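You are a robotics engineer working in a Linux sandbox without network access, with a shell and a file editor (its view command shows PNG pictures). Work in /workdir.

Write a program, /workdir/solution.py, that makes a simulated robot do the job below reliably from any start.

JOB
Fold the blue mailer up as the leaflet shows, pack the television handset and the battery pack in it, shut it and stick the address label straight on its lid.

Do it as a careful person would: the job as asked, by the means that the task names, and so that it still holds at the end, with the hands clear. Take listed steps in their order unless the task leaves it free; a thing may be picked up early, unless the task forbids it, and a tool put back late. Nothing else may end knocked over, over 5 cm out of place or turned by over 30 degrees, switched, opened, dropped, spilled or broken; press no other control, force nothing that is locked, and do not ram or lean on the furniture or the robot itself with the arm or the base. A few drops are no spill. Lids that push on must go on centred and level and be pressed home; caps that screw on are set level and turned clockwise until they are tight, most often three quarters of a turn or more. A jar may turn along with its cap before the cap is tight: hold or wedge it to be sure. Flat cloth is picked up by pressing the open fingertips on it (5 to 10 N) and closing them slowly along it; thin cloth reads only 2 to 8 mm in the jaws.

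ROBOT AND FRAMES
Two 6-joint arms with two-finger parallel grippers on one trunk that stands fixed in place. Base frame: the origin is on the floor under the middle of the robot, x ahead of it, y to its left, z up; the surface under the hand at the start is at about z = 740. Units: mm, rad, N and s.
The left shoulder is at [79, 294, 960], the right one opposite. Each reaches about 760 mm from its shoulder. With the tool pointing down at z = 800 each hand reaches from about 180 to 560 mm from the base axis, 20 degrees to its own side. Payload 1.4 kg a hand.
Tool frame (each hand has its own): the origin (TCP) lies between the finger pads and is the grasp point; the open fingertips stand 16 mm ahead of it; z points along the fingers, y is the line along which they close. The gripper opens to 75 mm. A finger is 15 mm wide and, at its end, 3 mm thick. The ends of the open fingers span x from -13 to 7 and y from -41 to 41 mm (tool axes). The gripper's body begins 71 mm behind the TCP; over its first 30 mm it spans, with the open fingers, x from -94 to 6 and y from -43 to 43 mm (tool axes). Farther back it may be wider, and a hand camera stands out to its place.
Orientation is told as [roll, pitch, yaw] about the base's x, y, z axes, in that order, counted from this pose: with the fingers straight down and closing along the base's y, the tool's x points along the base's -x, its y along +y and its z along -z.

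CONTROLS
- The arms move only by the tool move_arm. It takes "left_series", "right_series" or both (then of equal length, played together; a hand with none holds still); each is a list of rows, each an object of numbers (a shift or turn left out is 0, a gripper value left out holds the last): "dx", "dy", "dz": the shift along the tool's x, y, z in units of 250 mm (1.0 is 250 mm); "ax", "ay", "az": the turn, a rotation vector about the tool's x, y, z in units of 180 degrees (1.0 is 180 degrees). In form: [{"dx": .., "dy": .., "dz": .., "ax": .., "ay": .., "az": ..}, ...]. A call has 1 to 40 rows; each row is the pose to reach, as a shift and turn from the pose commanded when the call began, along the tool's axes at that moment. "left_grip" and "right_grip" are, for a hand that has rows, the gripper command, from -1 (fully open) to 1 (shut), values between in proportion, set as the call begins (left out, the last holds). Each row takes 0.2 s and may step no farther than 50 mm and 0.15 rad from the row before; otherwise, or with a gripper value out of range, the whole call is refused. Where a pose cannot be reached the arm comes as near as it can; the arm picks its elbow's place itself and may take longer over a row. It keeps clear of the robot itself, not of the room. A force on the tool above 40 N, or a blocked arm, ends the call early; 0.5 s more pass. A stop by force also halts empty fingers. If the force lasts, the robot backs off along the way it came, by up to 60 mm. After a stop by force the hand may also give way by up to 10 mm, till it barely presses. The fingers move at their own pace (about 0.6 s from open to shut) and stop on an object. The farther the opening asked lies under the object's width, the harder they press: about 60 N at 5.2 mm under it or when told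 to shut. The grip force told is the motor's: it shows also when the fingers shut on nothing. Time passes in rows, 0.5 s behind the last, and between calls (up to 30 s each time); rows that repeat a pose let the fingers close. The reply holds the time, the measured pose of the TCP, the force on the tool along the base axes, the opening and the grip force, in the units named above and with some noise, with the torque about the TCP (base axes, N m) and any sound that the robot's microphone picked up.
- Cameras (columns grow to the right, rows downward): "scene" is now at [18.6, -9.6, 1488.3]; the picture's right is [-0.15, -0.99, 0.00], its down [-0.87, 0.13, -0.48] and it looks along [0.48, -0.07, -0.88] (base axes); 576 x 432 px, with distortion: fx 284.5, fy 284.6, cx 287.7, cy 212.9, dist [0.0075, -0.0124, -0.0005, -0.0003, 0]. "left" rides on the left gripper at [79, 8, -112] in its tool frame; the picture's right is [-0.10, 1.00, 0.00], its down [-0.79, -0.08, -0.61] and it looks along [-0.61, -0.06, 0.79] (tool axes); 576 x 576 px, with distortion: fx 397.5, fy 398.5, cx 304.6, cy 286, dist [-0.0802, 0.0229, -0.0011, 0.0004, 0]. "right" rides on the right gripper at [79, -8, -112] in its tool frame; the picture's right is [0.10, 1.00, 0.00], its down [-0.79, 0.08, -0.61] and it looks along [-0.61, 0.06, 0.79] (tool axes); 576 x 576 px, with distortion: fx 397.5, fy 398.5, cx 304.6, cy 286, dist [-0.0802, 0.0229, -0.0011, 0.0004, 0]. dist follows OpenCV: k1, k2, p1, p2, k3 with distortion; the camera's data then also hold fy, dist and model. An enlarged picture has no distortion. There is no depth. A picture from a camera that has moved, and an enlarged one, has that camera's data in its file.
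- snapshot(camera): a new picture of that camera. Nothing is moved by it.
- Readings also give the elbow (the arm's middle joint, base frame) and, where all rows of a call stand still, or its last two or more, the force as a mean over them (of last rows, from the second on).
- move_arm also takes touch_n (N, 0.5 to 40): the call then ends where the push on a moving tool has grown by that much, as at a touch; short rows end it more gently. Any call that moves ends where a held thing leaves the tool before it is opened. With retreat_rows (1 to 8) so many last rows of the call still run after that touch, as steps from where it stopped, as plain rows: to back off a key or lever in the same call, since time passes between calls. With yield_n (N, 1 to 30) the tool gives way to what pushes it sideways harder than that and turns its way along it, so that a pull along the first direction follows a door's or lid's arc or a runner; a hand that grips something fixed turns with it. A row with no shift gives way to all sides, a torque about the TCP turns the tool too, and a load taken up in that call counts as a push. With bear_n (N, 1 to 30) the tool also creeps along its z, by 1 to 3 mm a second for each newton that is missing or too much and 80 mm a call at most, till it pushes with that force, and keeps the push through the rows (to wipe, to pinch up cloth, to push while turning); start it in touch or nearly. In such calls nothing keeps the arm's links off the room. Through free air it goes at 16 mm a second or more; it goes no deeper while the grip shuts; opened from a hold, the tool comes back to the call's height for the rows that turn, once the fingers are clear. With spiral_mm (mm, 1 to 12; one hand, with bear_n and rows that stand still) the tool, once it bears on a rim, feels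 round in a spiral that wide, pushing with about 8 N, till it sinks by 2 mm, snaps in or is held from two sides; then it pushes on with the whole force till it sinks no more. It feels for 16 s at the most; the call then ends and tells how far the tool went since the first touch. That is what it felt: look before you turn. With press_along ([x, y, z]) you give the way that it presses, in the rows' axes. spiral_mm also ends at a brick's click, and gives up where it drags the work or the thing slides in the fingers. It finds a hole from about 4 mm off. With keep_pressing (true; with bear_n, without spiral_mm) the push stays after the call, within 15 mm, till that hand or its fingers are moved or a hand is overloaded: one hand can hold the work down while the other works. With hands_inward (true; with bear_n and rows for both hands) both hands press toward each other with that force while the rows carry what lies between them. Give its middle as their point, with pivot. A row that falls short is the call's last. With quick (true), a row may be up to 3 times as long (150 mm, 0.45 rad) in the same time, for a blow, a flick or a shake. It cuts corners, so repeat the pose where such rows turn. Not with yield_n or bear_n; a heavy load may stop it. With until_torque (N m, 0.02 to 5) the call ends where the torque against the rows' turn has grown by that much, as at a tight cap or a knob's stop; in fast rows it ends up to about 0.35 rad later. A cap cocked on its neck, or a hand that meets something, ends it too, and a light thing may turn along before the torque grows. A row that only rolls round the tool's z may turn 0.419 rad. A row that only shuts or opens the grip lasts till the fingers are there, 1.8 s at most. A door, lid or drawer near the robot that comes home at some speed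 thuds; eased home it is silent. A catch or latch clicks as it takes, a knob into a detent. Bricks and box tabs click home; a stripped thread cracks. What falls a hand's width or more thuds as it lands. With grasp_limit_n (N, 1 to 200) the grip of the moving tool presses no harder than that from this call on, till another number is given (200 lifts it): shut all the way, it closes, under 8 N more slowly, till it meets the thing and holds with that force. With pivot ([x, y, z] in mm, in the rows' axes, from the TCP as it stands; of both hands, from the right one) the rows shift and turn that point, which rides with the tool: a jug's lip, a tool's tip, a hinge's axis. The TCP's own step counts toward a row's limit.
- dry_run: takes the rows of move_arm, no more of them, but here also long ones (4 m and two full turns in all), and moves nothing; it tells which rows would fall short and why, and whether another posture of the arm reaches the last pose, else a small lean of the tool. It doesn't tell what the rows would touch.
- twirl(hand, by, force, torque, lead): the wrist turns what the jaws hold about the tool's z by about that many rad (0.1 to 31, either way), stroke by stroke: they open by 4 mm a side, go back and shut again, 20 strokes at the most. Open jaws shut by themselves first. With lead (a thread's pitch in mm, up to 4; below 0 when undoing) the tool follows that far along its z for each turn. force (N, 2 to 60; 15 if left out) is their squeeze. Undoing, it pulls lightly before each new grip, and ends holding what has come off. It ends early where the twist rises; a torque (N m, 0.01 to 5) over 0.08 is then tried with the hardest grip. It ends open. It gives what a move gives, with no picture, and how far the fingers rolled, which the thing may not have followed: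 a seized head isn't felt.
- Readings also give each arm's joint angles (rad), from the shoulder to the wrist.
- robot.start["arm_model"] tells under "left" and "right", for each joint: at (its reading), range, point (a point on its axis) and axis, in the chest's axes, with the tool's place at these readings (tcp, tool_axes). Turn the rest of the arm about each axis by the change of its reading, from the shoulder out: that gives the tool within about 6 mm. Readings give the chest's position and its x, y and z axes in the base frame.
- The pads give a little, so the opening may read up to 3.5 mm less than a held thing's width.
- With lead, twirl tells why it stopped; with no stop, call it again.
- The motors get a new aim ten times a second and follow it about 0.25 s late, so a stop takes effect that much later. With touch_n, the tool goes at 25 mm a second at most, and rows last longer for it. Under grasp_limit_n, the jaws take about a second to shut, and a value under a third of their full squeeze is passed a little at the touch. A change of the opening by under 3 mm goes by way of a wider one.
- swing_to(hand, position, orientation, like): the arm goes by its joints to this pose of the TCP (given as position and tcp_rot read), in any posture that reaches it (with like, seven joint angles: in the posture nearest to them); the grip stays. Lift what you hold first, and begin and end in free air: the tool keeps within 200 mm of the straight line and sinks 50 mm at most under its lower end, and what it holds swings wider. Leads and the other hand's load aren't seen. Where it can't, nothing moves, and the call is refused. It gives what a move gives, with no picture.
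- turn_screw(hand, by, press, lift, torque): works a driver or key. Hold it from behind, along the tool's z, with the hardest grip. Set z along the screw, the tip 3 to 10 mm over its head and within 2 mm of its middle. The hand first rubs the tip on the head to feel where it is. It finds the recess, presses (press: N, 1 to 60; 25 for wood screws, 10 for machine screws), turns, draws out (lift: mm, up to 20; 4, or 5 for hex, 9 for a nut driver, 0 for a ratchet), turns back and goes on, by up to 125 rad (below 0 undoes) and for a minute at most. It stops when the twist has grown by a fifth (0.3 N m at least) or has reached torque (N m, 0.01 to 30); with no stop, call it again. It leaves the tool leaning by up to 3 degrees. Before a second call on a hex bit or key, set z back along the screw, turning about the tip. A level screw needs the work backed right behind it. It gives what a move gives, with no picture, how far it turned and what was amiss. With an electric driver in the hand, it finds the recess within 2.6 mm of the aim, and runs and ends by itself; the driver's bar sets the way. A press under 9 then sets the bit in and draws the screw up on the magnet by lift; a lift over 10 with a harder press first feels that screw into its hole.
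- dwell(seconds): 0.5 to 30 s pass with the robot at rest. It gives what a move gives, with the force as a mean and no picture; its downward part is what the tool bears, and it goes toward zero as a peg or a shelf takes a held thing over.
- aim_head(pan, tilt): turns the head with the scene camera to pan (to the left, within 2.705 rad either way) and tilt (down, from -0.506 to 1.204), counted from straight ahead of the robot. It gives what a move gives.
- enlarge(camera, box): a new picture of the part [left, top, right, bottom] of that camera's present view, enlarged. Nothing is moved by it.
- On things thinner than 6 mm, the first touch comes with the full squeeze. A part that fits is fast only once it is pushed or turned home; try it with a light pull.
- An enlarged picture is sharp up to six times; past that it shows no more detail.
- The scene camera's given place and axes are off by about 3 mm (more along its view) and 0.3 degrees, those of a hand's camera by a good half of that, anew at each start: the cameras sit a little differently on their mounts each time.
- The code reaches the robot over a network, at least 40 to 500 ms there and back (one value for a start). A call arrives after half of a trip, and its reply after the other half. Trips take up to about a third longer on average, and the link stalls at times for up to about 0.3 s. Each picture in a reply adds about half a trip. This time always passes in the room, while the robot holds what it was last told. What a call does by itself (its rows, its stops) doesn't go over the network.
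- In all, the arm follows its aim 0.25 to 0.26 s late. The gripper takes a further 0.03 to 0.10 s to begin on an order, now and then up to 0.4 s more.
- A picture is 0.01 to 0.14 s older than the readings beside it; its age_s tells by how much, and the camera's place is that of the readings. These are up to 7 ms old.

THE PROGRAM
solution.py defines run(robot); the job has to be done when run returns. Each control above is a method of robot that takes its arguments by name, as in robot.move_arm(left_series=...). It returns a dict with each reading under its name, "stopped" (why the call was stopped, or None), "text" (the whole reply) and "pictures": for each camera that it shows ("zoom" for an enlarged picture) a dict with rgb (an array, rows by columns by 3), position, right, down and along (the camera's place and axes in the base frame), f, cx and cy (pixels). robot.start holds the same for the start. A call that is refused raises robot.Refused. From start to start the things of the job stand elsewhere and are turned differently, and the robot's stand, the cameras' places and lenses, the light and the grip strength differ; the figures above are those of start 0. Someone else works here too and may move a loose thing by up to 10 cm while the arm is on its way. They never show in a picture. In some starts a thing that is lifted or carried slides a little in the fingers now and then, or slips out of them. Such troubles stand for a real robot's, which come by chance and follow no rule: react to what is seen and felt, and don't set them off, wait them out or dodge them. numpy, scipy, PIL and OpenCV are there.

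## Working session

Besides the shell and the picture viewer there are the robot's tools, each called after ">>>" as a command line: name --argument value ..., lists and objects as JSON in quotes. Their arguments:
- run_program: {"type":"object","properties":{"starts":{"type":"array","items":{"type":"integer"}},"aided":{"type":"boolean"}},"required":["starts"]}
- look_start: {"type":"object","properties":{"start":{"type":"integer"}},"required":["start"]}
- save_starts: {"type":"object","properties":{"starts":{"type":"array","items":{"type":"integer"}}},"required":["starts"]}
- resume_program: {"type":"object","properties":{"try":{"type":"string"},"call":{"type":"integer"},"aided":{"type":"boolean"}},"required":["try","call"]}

Start 0 reads:
t: 0.0
left_position: [337.4, 206.6, 956.5]
left_tcp_rot: [0.007, -0.005, -0.002]
left_wrist_force: [0.3, 0.3, -0.4]
left_torque: [-0.03, 0.0, 0.01]
left_finger_gap: 75.3
left_grasp_force: 0.1
left_joint angles: [0.286, 0.239, 0.0, 1.649, 1.251, 1.58, 0.284]
left_elbow: [137.2, 276.5, 1216.9]
right_position: [305.7, -134.9, 957.2]
right_tcp_rot: [0.009, -0.002, 0.0]
right_wrist_force: [1.2, -0.9, -0.3]
right_torque: [0.02, -0.01, 0.0]
right_finger_gap: 74.9
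right_grasp_force: 0.0
right_joint angles: [0.515, 0.23, 0.0, 1.658, 1.248, 1.564, 0.515]
right_elbow: [129.8, -259.1, 1216.7]
chest position: [-0.0, -0.1, 960.0]
chest axes: [[1.0, -0.0004, 0.0], [0.0004, 1.0, 0.0], [0.0, 0.0, 1.0]]
head pan, tilt: [-0.147, 1.066]
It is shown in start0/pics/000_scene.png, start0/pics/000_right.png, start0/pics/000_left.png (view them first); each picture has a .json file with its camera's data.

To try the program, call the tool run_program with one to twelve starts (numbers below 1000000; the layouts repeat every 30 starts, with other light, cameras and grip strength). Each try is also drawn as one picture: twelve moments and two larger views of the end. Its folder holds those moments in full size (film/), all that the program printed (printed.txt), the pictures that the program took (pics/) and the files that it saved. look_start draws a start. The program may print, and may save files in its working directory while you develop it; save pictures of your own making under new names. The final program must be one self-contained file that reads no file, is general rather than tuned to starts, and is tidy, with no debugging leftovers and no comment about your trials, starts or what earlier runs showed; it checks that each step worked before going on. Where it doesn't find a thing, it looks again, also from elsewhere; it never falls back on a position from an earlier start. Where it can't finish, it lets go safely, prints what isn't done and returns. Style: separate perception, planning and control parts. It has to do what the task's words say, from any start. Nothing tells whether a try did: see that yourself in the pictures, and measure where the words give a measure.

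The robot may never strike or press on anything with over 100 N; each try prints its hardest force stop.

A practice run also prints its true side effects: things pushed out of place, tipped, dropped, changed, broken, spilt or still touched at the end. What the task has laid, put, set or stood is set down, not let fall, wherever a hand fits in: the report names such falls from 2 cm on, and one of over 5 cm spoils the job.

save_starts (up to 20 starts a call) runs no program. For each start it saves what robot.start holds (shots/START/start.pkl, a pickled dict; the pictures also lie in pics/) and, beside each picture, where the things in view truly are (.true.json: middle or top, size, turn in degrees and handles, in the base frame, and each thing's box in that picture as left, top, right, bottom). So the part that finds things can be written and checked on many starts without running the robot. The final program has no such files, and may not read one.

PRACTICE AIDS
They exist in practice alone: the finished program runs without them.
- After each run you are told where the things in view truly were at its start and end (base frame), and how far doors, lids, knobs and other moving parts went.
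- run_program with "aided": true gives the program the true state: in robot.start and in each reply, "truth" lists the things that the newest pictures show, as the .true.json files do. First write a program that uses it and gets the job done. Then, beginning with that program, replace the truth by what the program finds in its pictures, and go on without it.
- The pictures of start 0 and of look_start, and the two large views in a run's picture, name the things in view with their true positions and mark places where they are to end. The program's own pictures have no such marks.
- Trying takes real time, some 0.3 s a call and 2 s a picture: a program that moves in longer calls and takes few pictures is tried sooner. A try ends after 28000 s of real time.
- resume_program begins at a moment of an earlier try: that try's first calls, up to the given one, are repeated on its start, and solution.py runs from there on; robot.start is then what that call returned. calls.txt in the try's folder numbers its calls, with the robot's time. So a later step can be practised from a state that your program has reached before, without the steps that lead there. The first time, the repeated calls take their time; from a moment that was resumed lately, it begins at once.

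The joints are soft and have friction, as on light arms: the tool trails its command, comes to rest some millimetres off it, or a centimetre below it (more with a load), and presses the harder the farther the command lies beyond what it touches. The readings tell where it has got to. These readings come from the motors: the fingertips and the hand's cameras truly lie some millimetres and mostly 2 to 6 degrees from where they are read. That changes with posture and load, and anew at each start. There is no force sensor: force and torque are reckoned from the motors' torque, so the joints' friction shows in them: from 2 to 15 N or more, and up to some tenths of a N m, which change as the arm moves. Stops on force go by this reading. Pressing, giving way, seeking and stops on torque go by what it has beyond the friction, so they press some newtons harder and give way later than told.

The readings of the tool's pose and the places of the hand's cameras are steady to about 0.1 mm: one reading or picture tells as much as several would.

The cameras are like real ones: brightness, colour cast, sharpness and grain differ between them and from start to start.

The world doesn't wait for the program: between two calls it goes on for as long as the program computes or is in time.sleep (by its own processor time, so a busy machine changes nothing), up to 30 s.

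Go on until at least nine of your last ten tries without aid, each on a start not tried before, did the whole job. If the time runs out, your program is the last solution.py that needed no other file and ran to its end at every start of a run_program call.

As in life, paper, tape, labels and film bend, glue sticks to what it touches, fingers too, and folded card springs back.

```bash
cd /workdir; ls -laR . | head -50; cat start0/pics/*.json; nproc; free -g; python3 -c "import numpy, scipy, cv2, PIL; print(numpy.__version__, scipy.__version__, cv2.__version__, PIL.__version__)"; pip list 2>/dev/null
```

```text
.:
total 16
drwxr-xr-x  4 agent agent 4096 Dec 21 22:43 .
drwxr-xr-x 22 root  root  4096 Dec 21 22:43 ..
drwxr-xr-x  2 agent agent 4096 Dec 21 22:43 pics
drwxr-xr-x  3 agent agent 4096 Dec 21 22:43 start0

./pics:
total 8
drwxr-xr-x 2 agent agent 4096 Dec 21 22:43 .
drwxr-xr-x 4 agent agent 4096 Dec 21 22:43 ..

./start0:
total 12
drwxr-xr-x 3 agent agent 4096 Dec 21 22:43 .
drwxr-xr-x 4 agent agent 4096 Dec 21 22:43 ..
drwxr-xr-x 2 agent agent 4096 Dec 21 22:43 pics

./start0/pics:
total 1144
drwxr-xr-x 2 agent agent   4096 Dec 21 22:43 .
drwxr-xr-x 3 agent agent   4096 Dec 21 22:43 ..
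-rw-r--r-- 1 agent agent    273 Jan  1  1970 000_left.json
-rw-r--r-- 1 agent agent 394255 Jan  1  1970 000_left.png
-rw-r--r-- 1 agent agent    274 Jan  1  1970 000_right.json
-rw-r--r-- 1 agent agent 394763 Jan  1  1970 000_right.png
-rw-r--r-- 1 agent agent    273 Jan  1  1970 000_scene.json
-rw-r--r-- 1 agent agent 356128 Jan  1  1970 000_scene.png
{"position": [258.3, 213.0, 1068.3], "right": [0.101, 0.9949, 0.009], "down": [0.7837, -0.0851, 0.6152], "along": [0.6128, -0.055, -0.7883], "f": 397.5, "cx": 304.6, "cy": 286.0, "fy": 398.5, "dist": [-0.0802, 0.0229, -0.0011, 0.0004, 0], "model": "radial", "age_s": 0.021}{"position": [227.1, -144.2, 1069.1], "right": [-0.097, 0.9953, 0.0101], "down": [0.7854, 0.0702, 0.615], "along": [0.6114, 0.0675, -0.7884], "f": 397.5, "cx": 304.6, "cy": 286.0, "fy": 398.5, "dist": [-0.0802, 0.0229, -0.0011, 0.0004, 0], "model": "radial", "age_s": 0.038}{"position": [18.6, -9.6, 1488.3], "right": [-0.1473, -0.9891, 0.0], "down": [-0.8662, 0.129, -0.4828], "along": [0.4775, -0.0711, -0.8757], "f": 284.5, "cx": 287.7, "cy": 212.9, "fy": 284.6, "dist": [0.0075, -0.0124, -0.0005, -0.0003, 0], "model": "radial", "age_s": 0.03}2
               total        used        free      shared  buff/cache   available
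Mem:               3           0           3           0           0           3
Swap:              0           0           0
2.3.5 1.16.1 4.12.0 12.3.0
```

View /workdir/start0/pics/000_scene.png

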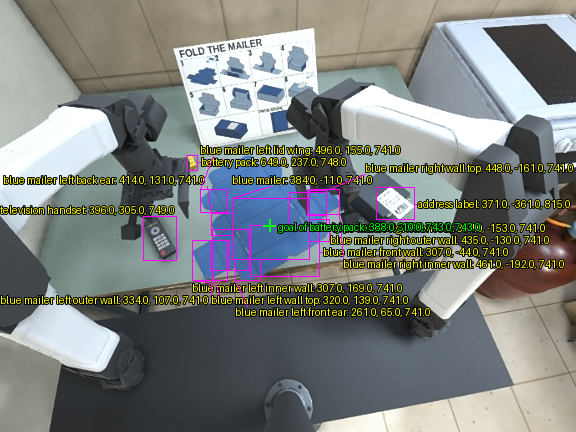

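View /workdir/start0/pics/000_right.png

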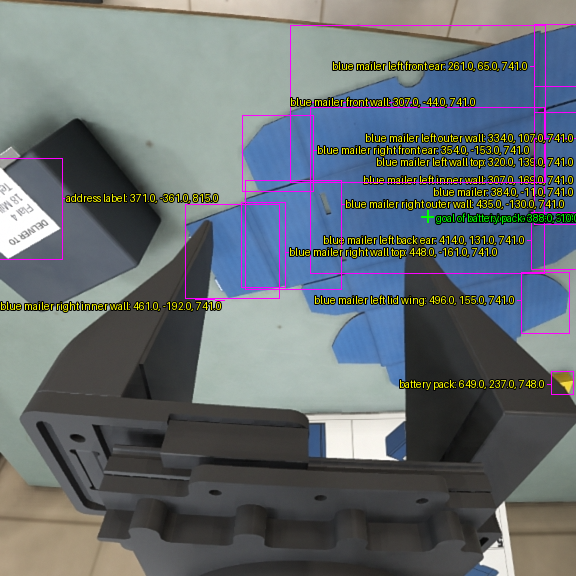

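View /workdir/start0/pics/000_left.png

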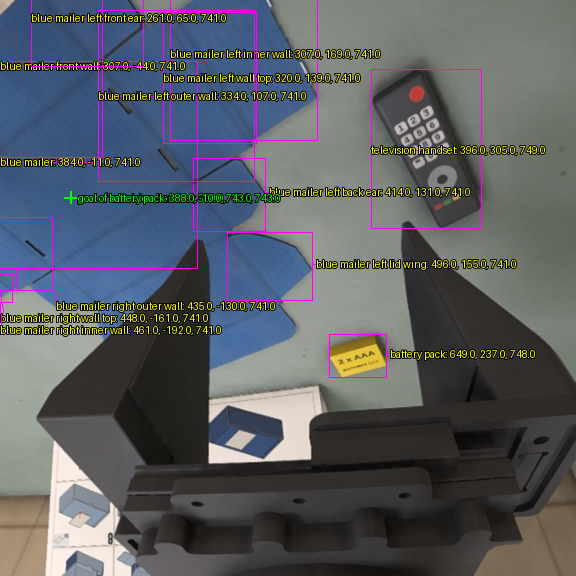

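>>> save_starts --starts '[0,1,2,3,4,5,6,7,8,9,10,11,12,13,14,15,16,17,18,19]'

```text
shots/0: start.pkl, pics/000_scene.true.json, pics/000_right.true.json, pics/000_left.true.json
shots/1: start.pkl, pics/000_scene.true.json, pics/000_right.true.json, pics/000_left.true.json
shots/2: start.pkl, pics/000_scene.true.json, pics/000_right.true.json, pics/000_left.true.json
shots/3: start.pkl, pics/000_scene.true.json, pics/000_right.true.json, pics/000_left.true.json
shots/4: start.pkl, pics/000_scene.true.json, pics/000_right.true.json, pics/000_left.true.json
shots/5: start.pkl, pics/000_scene.true.json, pics/000_right.true.json, pics/000_left.true.json
shots/6: start.pkl, pics/000_scene.true.json, pics/000_right.true.json, pics/000_left.true.json
shots/7: start.pkl, pics/000_scene.true.json, pics/000_right.true.json, pics/000_left.true.json
shots/8: start.pkl, pics/000_scene.true.json, pics/000_right.true.json, pics/000_left.true.json
shots/9: start.pkl, pics/000_scene.true.json, pics/000_right.true.json, pics/000_left.true.json
shots/10: start.pkl, pics/000_scene.true.json, pics/000_right.true.json, pics/000_left.true.json
shots/11: start.pkl, pics/000_scene.true.json, pics/000_right.true.json, pics/000_left.true.json
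shots/12: start.pkl, pics/000_scene.true.json, pics/000_right.true.json, pics/000_left.true.json
shots/13: start.pkl, pics/000_scene.true.json, pics/000_right.true.json, pics/000_left.true.json
shots/14: start.pkl, pics/000_scene.true.json, pics/000_right.true.json, pics/000_left.true.json
shots/15: start.pkl, pics/000_scene.true.json, pics/000_right.true.json, pics/000_left.true.json
shots/16: start.pkl, pics/000_scene.true.json, pics/000_right.true.json, pics/000_left.true.json
shots/17: start.pkl, pics/000_scene.true.json, pics/000_right.true.json, pics/000_left.true.json
shots/18: start.pkl, pics/000_scene.true.json, pics/000_right.true.json, pics/000_left.true.json
shots/19: start.pkl, pics/000_scene.true.json, pics/000_right.true.json, pics/000_left.true.json
```

```bash
cd /workdir; cat > solution.py <<'EOF'
import numpy as np
from PIL import Image
def run(robot):
    print({k:v for k,v in robot.start.items() if k not in('pictures',)})
    r=robot.aim_head(pan=0.0,tilt=0.8)
    print(r['text'])
    r=robot.snapshot(camera='scene')
    r=robot.aim_head(pan=-0.147,tilt=1.066)
    for box in ([165,20,330,145],[170,35,250,95],[240,25,320,85],[180,85,260,145],[245,70,325,130],[180,150,360,285],[350,165,430,225]):
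        r=robot.enlarge(camera='scene',box=box)
        print(r['text'], {k:(v if k!='rgb' else v.shape) for k,v in r['pictures']['zoom'].items()})
EOF
```

```text
(no output)
```

>>> run_program --starts '[0]' --aided true

```text
start 0: the program ran to its end; ended at 5 s after 10 calls; force stops 0; side effects: none; picture: runs/002_start0/film.png
truly, at the start (base frame, mm): blue mailer middle [384.0, -11.0, 741.0], turned -67.0 degrees; television handset middle [396.0, 305.0, 749.0], turned 27.0 degrees; blue mailer inside top [388.0, -10.0, 743.0], turned -67.0 degrees; battery pack middle [649.0, 237.0, 748.0], turned 107.0 degrees; address label middle [371.0, -361.0, 815.0], turned -59.0 degrees; blue mailer left inner wall middle [307.0, 169.0, 741.0], turned to 0.0 degrees (shut 90.0, open 0.0); blue mailer right front ear middle [354.0, -153.0, 741.0], turned to -0.0 degrees (shut 90.0, open 0.0); blue mailer left wall top middle [320.0, 139.0, 741.0], turned to 0.0 degrees (shut 90.0, open 0.0); blue mailer front wall middle [307.0, -44.0, 741.0], turned to 0.0 degrees (shut 90.0, open 0.0); blue mailer left outer wall middle [334.0, 107.0, 741.0], turned to -0.0 degrees (shut 90.0, open 0.0); blue mailer left back ear middle [414.0, 131.0, 741.0], turned to 0.0 degrees (shut 90.0, open 0.0); blue mailer right outer wall middle [435.0, -130.0, 741.0], turned to -0.0 degrees (shut 90.0, open 0.0); blue mailer right wall top middle [448.0, -161.0, 741.0], turned to 0.0 degrees (shut 90.0, open 0.0); blue mailer left front ear middle [261.0, 65.0, 741.0], turned to -0.0 degrees (shut 90.0, open 0.0); blue mailer left lid wing middle [496.0, 155.0, 741.0], turned to 0.0 degrees (shut 90.0, open 0.0); blue mailer right inner wall middle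 [461.0, -192.0, 741.0], turned to 0.0 degrees (shut 90.0, open 0.0)
truly, at the end (base frame, mm): blue mailer middle [384.0, -11.0, 741.0], turned -67.0 degrees; television handset middle [396.0, 305.0, 749.0], turned 27.0 degrees; blue mailer inside top [388.0, -10.0, 743.0], turned -67.0 degrees; battery pack middle [649.0, 237.0, 748.0], turned 107.0 degrees; address label middle [371.0, -361.0, 815.0], turned -59.0 degrees; blue mailer left inner wall middle [307.0, 169.0, 741.0], turned to 0.0 degrees (shut 90.0, open 0.0); blue mailer right front ear middle [354.0, -153.0, 741.0], turned to -0.0 degrees (shut 90.0, open 0.0); blue mailer left wall top middle [320.0, 139.0, 741.0], turned to 0.0 degrees (shut 90.0, open 0.0); blue mailer front wall middle [307.0, -44.0, 741.0], turned to 0.0 degrees (shut 90.0, open 0.0); blue mailer left outer wall middle [334.0, 107.0, 741.0], turned to -0.0 degrees (shut 90.0, open 0.0); blue mailer left back ear middle [414.0, 131.0, 741.0], turned to 0.0 degrees (shut 90.0, open 0.0); blue mailer right outer wall middle [435.0, -130.0, 741.0], turned to -0.0 degrees (shut 90.0, open 0.0); blue mailer right wall top middle [448.0, -161.0, 741.0], turned to 0.0 degrees (shut 90.0, open 0.0); blue mailer left front ear middle [261.0, 65.0, 741.0], turned to -0.0 degrees (shut 90.0, open 0.0); blue mailer left lid wing middle [496.0, 155.0, 741.0], turned to 0.0 degrees (shut 90.0, open 0.0); blue mailer right inner wall middle [461.0, -192.0, 741.0], turned to 0.0 degrees (shut 90.0, open 0.0)
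truly, parts that move: blue mailer left inner wall turns from 90 (shut) to 0 (open) degrees: 0 at the start, 0 to 0 on the way, 0 at the end; blue mailer right front ear turns from 90 (shut) to 0 (open) degrees: -0 at the start, -0 to -0 on the way, -0 at the end; blue mailer left wall top turns from 90 (shut) to 0 (open) degrees: 0 at the start, 0 to 0 on the way, 0 at the end; blue mailer front wall turns from 90 (shut) to 0 (open) degrees: 0 at the start, 0 to 0 on the way, 0 at the end; blue mailer left outer wall turns from 90 (shut) to 0 (open) degrees: -0 at the start, -0 to -0 on the way, -0 at the end; blue mailer left back ear turns from 90 (shut) to 0 (open) degrees: 0 at the start, 0 to 0 on the way, 0 at the end; blue mailer right outer wall turns from 90 (shut) to 0 (open) degrees: -0 at the start, -0 to -0 on the way, -0 at the end; blue mailer right wall top turns from 90 (shut) to 0 (open) degrees: 0 at the start, 0 to 0 on the way, 0 at the end
cp_rot: [0.009, -0.002, 0.0]
right_wrist_force: [-0.4, -0.6, 0.2]
right_torque: [0.02, 0.01, 0.0]
right_finger_gap: 74.9
right_grasp_force: 0.0
right_joint angles: [0.515, 0.23, 0.0, 1.658, 1.248, 1.564, 0.515]
right_elbow: [129.8, -259.1, 1216.7]
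chest position: [-0.0, -0.1, 960.0]
chest axes: [[1.0, 0.0, 0.0], [0.0, 1.0, 0.0], [0.0, 0.0, 1.0]]
head pan, tilt: [0.0, 0.801]
3.48 times; it has an f, cx and cy of its own {'position': array([  18.6,   -9.5, 1488.2]), 'right': array([-0.1463, -0.9892,  0.    ]), 'down': array([-0.8666,  0.1282, -0.4822]), 'along': array([ 0.477 , -0.0706, -0.8761]), 'f': 991.4, 'cx': 427.8, 'cy': 671.0, 'age_s': 0.046, 'rgb': (435, 576, 3)}
7.21 times; it has an f, cx and cy of its own {'position': array([  18.6,   -9.5, 1488.2]), 'right': array([-0.1463, -0.9892,  0.    ]), 'down': array([-0.8666,  0.1282, -0.4822]), 'along': array([ 0.477 , -0.0706, -0.8761]), 'f': 2051.7, 'cx': 847.1, 'cy': 1281.4, 'age_s': 0.031, 'rgb': (435, 576, 3)}
7.21 times; it has an f, cx and cy of its own {'position': array([  18.6,   -9.5, 1488.2]), 'right': array([-0.1463, -0.9892,  0.    ]), 'down': array([-0.8666,  0.1282, -0.4822]), 'along': array([ 0.477 , -0.0706, -0.8761]), 'f': 2051.7, 'cx': 343.2, 'cy': 1353.6, 'age_s': 0.038, 'rgb': (435, 576, 3)}
7.20 times; it has an f, cx and cy of its own {'position': array([  18.6,   -9.5, 1488.2]), 'right': array([-0.1463, -0.9892,  0.    ]), 'down': array([-0.8666,  0.1282, -0.4822]), 'along': array([ 0.477 , -0.0706, -0.8761]), 'f': 2049.5, 'cx': 774.7, 'cy': 921.4, 'age_s': 0.056, 'rgb': (435, 576, 3)}
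7.21 times; it has an f, cx and cy of its own {'position': array([  18.6,   -9.5, 1488.2]), 'right': array([-0.1463, -0.9892,  0.    ]), 'down': array([-0.8666,  0.1282, -0.4822]), 'along': array([ 0.477 , -0.0706, -0.8761]), 'f': 2051.7, 'cx': 307.2, 'cy': 1030.1, 'age_s': 0.031, 'rgb': (435, 576, 3)}
3.20 times; it has an f, cx and cy of its own {'position': array([  18.6,   -9.5, 1488.2]), 'right': array([-0.1463, -0.9892,  0.    ]), 'down': array([-0.8666,  0.1282, -0.4822]), 'along': array([ 0.477 , -0.0706, -0.8761]), 'f': 911.2, 'cx': 344.4, 'cy': 202.8, 'age_s': 0.048, 'rgb': (435, 576, 3)}
7.20 times; it has an f, cx and cy of its own {'position': array([  18.6,   -9.5, 1488.2]), 'right': array([-0.1463, -0.9892,  0.    ]), 'down': array([-0.8666,  0.1282, -0.4822]), 'along': array([ 0.477 , -0.0706, -0.8761]), 'f': 2049.5, 'cx': -448.7, 'cy': 346.3, 'age_s': 0.056, 'rgb': (435, 576, 3)}
```

```bash
cd /workdir; ls -R runs | head -60; cat runs/002_start0/printed.txt | head -c 9000; cat runs/002_start0/calls.txt; cat shots/0/pics/000_scene.true.json
```

```text
runs:
002_start0

runs/002_start0:
calls.txt
film
film.png
pics
printed.txt
solution.py

runs/002_start0/film:
00_0s.png
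01_0s.png
02_0s.png
03_2s.png
04_2s.png
05_2s.png
06_2s.png
07_2s.png
08_2s.png
09_5s.png
10_5s.png
11_5s.png

runs/002_start0/pics:
000_left.json
000_left.png
000_right.json
000_right.png
000_scene.json
000_scene.png
002_scene.json
002_scene.png
004_zoom.json
004_zoom.png
005_zoom.json
005_zoom.png
006_zoom.json
006_zoom.png
007_zoom.json
007_zoom.png
008_zoom.json
008_zoom.png
009_zoom.json
009_zoom.png
010_zoom.json
010_zoom.png
{'stopped': None, 'text': 't: 0.0\nleft_position: [337.4, 206.6, 956.5]\nleft_tcp_rot: [0.007, -0.005, -0.002]\nleft_wrist_force: [0.3, 0.3, -0.4]\nleft_torque: [-0.03, 0.0, 0.01]\nleft_finger_gap: 75.3\nleft_grasp_force: 0.1\nleft_joint angles: [0.286, 0.239, 0.0, 1.649, 1.251, 1.58, 0.284]\nleft_elbow: [137.2, 276.5, 1216.9]\nright_position: [305.7, -134.9, 957.2]\nright_tcp_rot: [0.009, -0.002, 0.0]\nright_wrist_force: [1.2, -0.9, -0.3]\nright_torque: [0.02, -0.01, 0.0]\nright_finger_gap: 74.9\nright_grasp_force: 0.0\nright_joint angles: [0.515, 0.23, 0.0, 1.658, 1.248, 1.564, 0.515]\nright_elbow: [129.8, -259.1, 1216.7]\nchest position: [-0.0, -0.1, 960.0]\nchest axes: [[1.0, -0.0004, 0.0], [0.0004, 1.0, 0.0], [0.0, 0.0, 1.0]]\nhead pan, tilt: [-0.147, 1.066]', 't': 0.0, 'left_position': [337.4, 206.6, 956.5], 'left_tcp_rot': [0.007, -0.005, -0.002], 'left_wrist_force': [0.3, 0.3, -0.4], 'left_torque': [-0.03, 0.0, 0.01], 'left_finger_gap': 75.3, 'left_grasp_force': 0.1, 'left_joint angles': [0.286, 0.239, 0.0, 1.649, 1.251, 1.58, 0.284], 'left_elbow': [137.2, 276.5, 1216.9], 'right_position': [305.7, -134.9, 957.2], 'right_tcp_rot': [0.009, -0.002, 0.0], 'right_wrist_force': [1.2, -0.9, -0.3], 'right_torque': [0.02, -0.01, 0.0], 'right_finger_gap': 74.9, 'right_grasp_force': 0.0, 'right_joint angles': [0.515, 0.23, 0.0, 1.658, 1.248, 1.564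, 0.515], 'right_elbow': [129.8, -259.1, 1216.7], 'chest position': [-0.0, -0.1, 960.0], 'chest axes': [[1.0, -0.0004, 0.0], [0.0004, 1.0, 0.0], [0.0, 0.0, 1.0]], 'head pan, tilt': [-0.147, 1.066], 'truth': [{'name': 'blue mailer', 'centre': [384.0, -11.0, 741.0], 'size': [196.0, 108.0, 3.0], 'yaw': -67.0, 'tilt': 0, 'foot_top_z': [740.0, 743.0]}, {'name': 'television handset', 'centre': [396.0, 305.0, 749.0], 'size': [136.0, 42.0, 18.0], 'yaw': 27.0, 'tilt': 0, 'foot_top_z': [740.0, 758.0]}, {'name': 'blue mailer inside', 'top': [388.0, -10.0, 743.0], 'size': [152.0, 81.0], 'yaw': -67.0}, {'name': 'battery pack', 'centre': [649.0, 237.0, 748.0], 'size': [60.0, 45.0, 16.0], 'yaw': 107.0, 'tilt': 0, 'foot_top_z': [740.0, 756.0]}, {'name': 'address label', 'centre': [371.0, -361.0, 815.0], 'size': [62.0, 85.0, 0.0], 'yaw': -59.0, 'tilt': 0, 'foot_top_z': [814.0, 816.0]}, {'name': 'blue mailer left inner wall', 'centre': [307.0, 169.0, 741.0], 'handles': [[299.0, 190.0, 741.0]], 'moves': 'turns', 'axis': [0.92, 0.39, 0.0], 'pivot': [319.0, 142.0, 741.0], 'now': 0.0, 'shut_open': [90.0, 0.0]}, {'name': 'blue mailer right front ear', 'centre': [354.0, -153.0, 741.0], 'handles': [[365.0, -168.0, 741.0]], 'moves': 'turns', 'axis': [-0.92, -0.39, 0.0], 'pivot': [343.0, -132.0, 741.0], 'now': -0.0, 'shut_open': [90.0, 0.0]}, {'name': 'blue mailer left wall top', 'centre': [320.0, 139.0, 741.0], 'moves': 'turns', 'axis': [0.92, 0.39, 0.0], 'pivot': [322.0, 135.0, 741.0], 'now': 0.0, 'shut_open': [90.0, 0.0]}, {'name': 'blue mailer front wall', 'centre': [307.0, -44.0, 741.0], 'moves': 'turns', 'axis': [-0.39, 0.92, 0.0], 'pivot': [335.0, -32.0, 741.0], 'now': 0.0, 'shut_open': [90.0, 0.0]}, {'name': 'blue mailer left outer wall', 'centre': [334.0, 107.0, 741.0], 'moves': 'turns',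 'axis': [0.92, 0.39, 0.0], 'pivot': [346.0, 79.0, 741.0], 'now': -0.0, 'shut_open': [90.0, 0.0]}, {'name': 'blue mailer left back ear', 'centre': [414.0, 131.0, 741.0], 'handles': [[403.0, 146.0, 741.0]], 'moves': 'turns', 'axis': [0.92, 0.39, 0.0], 'pivot': [425.0, 110.0, 741.0], 'now': 0.0, 'shut_open': [90.0, 0.0]}, {'name': 'blue mailer right outer wall', 'centre': [435.0, -130.0, 741.0], 'moves': 'turns', 'axis': [-0.92, -0.39, 0.0], 'pivot': [423.0, -102.0, 741.0], 'now': -0.0, 'shut_open': [90.0, 0.0]}, {'name': 'blue mailer right wall top', 'centre': [448.0, -161.0, 741.0], 'moves': 'turns', 'axis': [-0.92, -0.39, 0.0], 'pivot': [447.0, -158.0, 741.0], 'now': 0.0, 'shut_open': [90.0, 0.0]}, {'name': 'blue mailer left front ear', 'centre': [261.0, 65.0, 741.0], 'handles': [[258.0, 84.0, 741.0]], 'moves': 'turns', 'axis': [0.92, 0.39, 0.0], 'pivot': [269.0, 43.0, 741.0], 'now': -0.0, 'shut_open': [90.0, 0.0]}, {'name': 'blue mailer left lid wing', 'centre': [496.0, 155.0, 741.0], 'handles': [[497.0, 179.0, 741.0]], 'moves': 'turns', 'axis': [0.92, 0.39, 0.0], 'pivot': [503.0, 134.0, 741.0], 'now': 0.0, 'shut_open': [90.0, 0.0]}, {'name': 'blue mailer right inner wall', 'centre': [461.0, -192.0, 741.0], 'handles': [[470.0, -212.0, 741.0]], 'moves': 'turns', 'axis': [-0.92, -0.39, 0.0], 'pivot': [449.0, -164.0, 741.0], 'now': 0.0, 'shut_open': [90.0, 0.0]}], 'arm_model': {'left': {'at': [0.28676, 0.23946, 0.0, 1.64881, 1.2507, 1.579, 0.28484], 'range': [[-2.58309, 3.01942], [-1.53589, 2.05949], [0.0, 0.0], [0.03491, 3.05433], [-1.53589, 1.53589], [0.03491, 3.10669], [-2.05949, 2.05949]], 'point': [[60.0, 300.0, -40.9], [79.2, 294.3, 0.0], [79.2, 294.3, 0.0], [139.2, 276.6, 256.5], [380.4, 205.5, 237.0], [418.5, 194.2, 163.1], [380.8, 205.7, 127.7]], 'axis': [[0.0, 0.0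, -1.0], [0.2829, 0.9591, 0.0], [0.0, 0.0, 0.0], [0.2829, 0.9591, 0.0], [0.2829, 0.9591, 0.0], [0.9591, -0.2829, 0.0026], [-0.0049, -0.0071, 1.0]], 'slides': [False, False, False, False, False, False, False], 'tcp': [337.4, 206.7, -3.5], 'tool_axes': [[-1.0, 0.002, -0.0048], [0.002, 1.0, 0.0071], [0.0049, 0.0071, -1.0]]}, 'right': {'at': [0.5154, 0.23073, 0.0, 1.65719, 1.24704, 1.56416, 0.51452], 'range': [[-2.58309, 3.01942], [-1.53589, 2.05949], [0.0, 0.0], [0.03491, 3.05433], [-1.53589, 1.53589], [0.03491, 3.10669], [-2.05949, 2.05949]], 'point': [[60.0, -300.0, -40.9], [77.4, -290.1, 0.0], [77.4, -290.1, 0.0], [129.9, -260.4, 257.0], [348.8, -136.4, 237.6], [383.6, -116.7, 163.9], [349.3, -135.9, 128.3]], 'axis': [[0.0, 0.0, 1.0], [-0.4928, 0.8701, 0.0], [0.0, 0.0, 0.0], [-0.4928, 0.8701, 0.0], [-0.4928, 0.8701, 0.0], [-0.8701, -0.4928, -0.0066], [0.0024, 0.0091, -1.0]], 'slides': [False, False, False, False, False, False, False], 'tcp': [305.6, -134.7, -2.8], 'tool_axes': [[-1.0, -0.0008, -0.0024], [-0.0008, 1.0, 0.0091], [0.0024, 0.0091, -1.0]]}}}
t: 1.4
left_position: [337.4, 206.9, 956.5]
left_tcp_rot: [0.007, -0.005, -0.002]
left_wrist_force: [-0.4, 0.7, 0.4]
left_torque: [0.01, -0.03, 0.02]
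left_finger_gap: 75.3
left_grasp_force: 0.1
left_joint angles: [0.286, 0.239, 0.0, 1.649, 1.25, 1.58, 0.284]
left_elbow: [137.2, 276.5, 1216.9]
right_position: [305.9, -134.9, 957.2]
right_tcp_rot: [0.009, -0.002, 0.0]
right_wrist_force: [-0.4, -0.6, 0.2]
right_torque: [0.02, 0.01, 0.0]
right_finger_gap: 74.9
right_grasp_force: 0.0
right_joint angles: [0.515, 0.23, 0.0, 1.658, 1.248, 1.564, 0.515]
right_elbow: [129.8, -259.1, 1216.7]
chest position: [-0.0, -0.1, 960.0]
chest axes: [[1.0, 0.0, 0.0], [0.0, 1.0, 0.0], [0.0, 0.0, 1.0]]
head pan, tilt: [0.0, 0.801]
3.48 times; it has an f, cx and cy of its own {'position': array([  18.6,   -9.5, 1488.2]), 'right': array([-0.1463, -0.9892,  0.    ]), 'down': array([-0.8666,  0.1282, -0.4822]), 'along': array([ 0.477 , -0.0706, -0.8761]), 'f': 991.4, 'cx': 427.8, 'cy': 671.0, 'age_s': 0.046, 'rgb': (435, 576, 3)}
7.21 times; it has an f, cx and cy of its own {'position': array([  18.6,   -9.5, 1488.2]), 'right': array([-0.1463, -0.9892,  0.    ]), 'down': array([-0.8666,  0.1282, -0.4822]), 'along': array([ 0.477 , -0.0706, -0.8761]), 'f': 2051.7, 'cx': 847.1, 'cy': 1281.4, 'age_s': 0.031, 'rgb': (435, 576, 3)}
7.21 times; it has an f, cx and cy of its own {'position': array([  18.6,   -9.5, 1488.2]), 'right': array([-0.1463, -0.9892,  0.    ]), 'down': array([-0.8666,  0.1282, -0.4822]), 'along': array([ 0.477 , -0.0706, -0.8761]), 'f': 2051.7, 'cx': 343.2, 'cy': 1353.6, 'age_s': 0.038, 'rgb': (435, 576, 3)}
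7.20 times; it has an f, cx and cy of its own {'position': array([  18.6,   -9.5, 1488.2]), 'right': array([-0.1463, -0.9892,  0.    ]), 'down': array([-0.8666,  0.1282, -0.4822]), 'along': array([ 0.477 , -0.0706, -0.8761]), 'f': 2049.5, 'cx': 774.7, 'cy': 921.4, 'age_s': 0.056, 'rgb': (435, 576, 3)}
7.21 times; it has an f, cx and cy of its own {'position': array([  18.6,   -9.5, 1488.2]), 'right': array([-0.1463, -0.9892,  0.    ]), 'down': array([-0.8666,  0.1282, -0.4822]), 'along': array([ 0.477 , -0.0706, -0.8761]), 'f': 2051.7, 'cx': 307.2, 'cy': 1030.1, 'age_s': 0.031, 'rgb': (435, 576, 3)}
3.20 times; it has an f, cx and cy of its own {'position': array([  18.6,   -9.5, 1488.2]), 'right': array([-0.1463, -0.9892,  0.    ]), 'down': array([-0.8666,  0.1282, -0.4822]), 'along': array([ 0.477 , -0.0706, -0.8761]), 'f': 911.2, 'cx': 344.4, 'cy': 202.8, 'age_s': 0.048, 'rgb': (435, 576, 3)}
7.20 times; it has an f, cx and cy of its own {'position': array([  18.6,   -9.5, 1488.2]), 'right': array([-0.1463, -0.9892,  0.    ]), 'down': array([-0.8666,  0.1282, -0.4822]), 'along': array([ 0.477 , -0.0706, -0.8761]), 'f': 2049.5, 'cx': -448.7, 'cy': 346.3, 'age_s': 0.056, 'rgb': (435, 576, 3)}
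1 1.4 s aim_head
2 1.5 s snapshot
3 2.9 s aim_head
4 3.1 s enlarge
5 3.3 s enlarge
6 3.6 s enlarge
7 3.8 s enlarge
8 4.0 s enlarge
9 4.3 s enlarge
10 4.5 s enlarge
{"time_s": 0.0, "things": [{"name": "blue mailer", "centre": [384.0, -11.0, 741.0], "size": [196.0, 108.0, 3.0], "yaw": -67.0, "tilt": 0, "foot_top_z": [740.0, 743.0], "box": [232, 198, 309, 259]}, {"name": "television handset", "centre": [396.0, 305.0, 749.0], "size": [136.0, 42.0, 18.0], "yaw": 27.0, "tilt": 0, "foot_top_z": [740.0, 758.0], "box": [143, 216, 176, 260]}, {"name": "blue mailer inside", "top": [388.0, -10.0, 743.0], "size": [152.0, 81.0], "yaw": -67.0}, {"name": "battery pack", "centre": [649.0, 237.0, 748.0], "size": [60.0, 45.0, 16.0], "yaw": 107.0, "tilt": 0, "foot_top_z": [740.0, 756.0], "box": [187, 155, 197, 170]}, {"name": "address label", "centre": [371.0, -361.0, 815.0], "size": [62.0, 85.0, 0.0], "yaw": -59.0, "tilt": 0, "foot_top_z": [814.0, 816.0], "box": [376, 187, 414, 219]}, {"name": "blue mailer left inner wall", "centre": [307.0, 169.0, 741.0], "handles": [[299.0, 190.0, 741.0]], "moves": "turns", "axis": [0.92, 0.39, 0.0], "pivot": [319.0, 142.0, 741.0], "now": 0.0, "shut_open": [90.0, 0.0], "box": [192, 240, 227, 280]}, {"name": "blue mailer right front ear", "centre": [354.0, -153.0, 741.0], "handles": [[365.0, -168.0, 741.0]], "moves": "turns", "axis": [-0.92, -0.39, 0.0], "pivot": [343.0, -132.0, 741.0], "now": -0.0, "shut_open": [90.0, 0.0], "box": [309, 219, 329, 241]}, {"name": "blue mailer left wall top", "centre": [320.0, 139.0, 741.0], "moves": "turns", "axis": [0.92, 0.39, 0.0], "pivot": [322.0, 135.0, 741.0], "now": 0.0, "shut_open": [90.0, 0.0], "box": [211, 240, 228, 270]}, {"name": "blue mailer front wall", "centre": [307.0, -44.0, 741.0], "moves": "turns", "axis":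 [-0.39, 0.92, 0.0], "pivot": [335.0, -32.0, 741.0], "now": 0.0, "shut_open": [90.0, 0.0], "box": [250, 225, 319, 276]}, {"name": "blue mailer left outer wall", "centre": [334.0, 107.0, 741.0], "moves": "turns", "axis": [0.92, 0.39, 0.0], "pivot": [346.0, 79.0, 741.0], "now": -0.0, "shut_open": [90.0, 0.0], "box": [212, 229, 249, 270]}, {"name": "blue mailer left back ear", "centre": [414.0, 131.0, 741.0], "handles": [[403.0, 146.0, 741.0]], "moves": "turns", "axis": [0.92, 0.39, 0.0], "pivot": [425.0, 110.0, 741.0], "now": 0.0, "shut_open": [90.0, 0.0], "box": [211, 213, 232, 235]}, {"name": "blue mailer right outer wall", "centre": [435.0, -130.0, 741.0], "moves": "turns", "axis": [-0.92, -0.39, 0.0], "pivot": [423.0, -102.0, 741.0], "now": -0.0, "shut_open": [90.0, 0.0], "box": [289, 192, 326, 225]}, {"name": "blue mailer right wall top", "centre": [448.0, -161.0, 741.0], "moves": "turns", "axis": [-0.92, -0.39, 0.0], "pivot": [447.0, -158.0, 741.0], "now": 0.0, "shut_open": [90.0, 0.0], "box": [307, 190, 326, 215]}, {"name": "blue mailer left front ear", "centre": [261.0, 65.0, 741.0], "handles": [[258.0, 84.0, 741.0]], "moves": "turns", "axis": [0.92, 0.39, 0.0], "pivot": [269.0, 43.0, 741.0], "now": -0.0, "shut_open": [90.0, 0.0], "box": [235, 259, 260, 280]}, {"name": "blue mailer left lid wing", "centre": [496.0, 155.0, 741.0], "handles": [[497.0, 179.0, 741.0]], "moves": "turns", "axis": [0.92, 0.39, 0.0], "pivot": [503.0, 134.0, 741.0], "now": 0.0, "shut_open": [90.0, 0.0], "box": [200, 189, 226, 212]}, {"name": "blue mailer right inner wall", "centre": [461.0, -192.0, 741.0], "handles": [[470.0, -212.0, 741.0]], "moves": "turns", "axis": [-0.92, -0.39, 0.0], "pivot": [449.0, -164.0, 741.0], "now": 0.0, "shut_open": [90.0, 0.0], "box": [309, 189, 339, 214]}]}
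```

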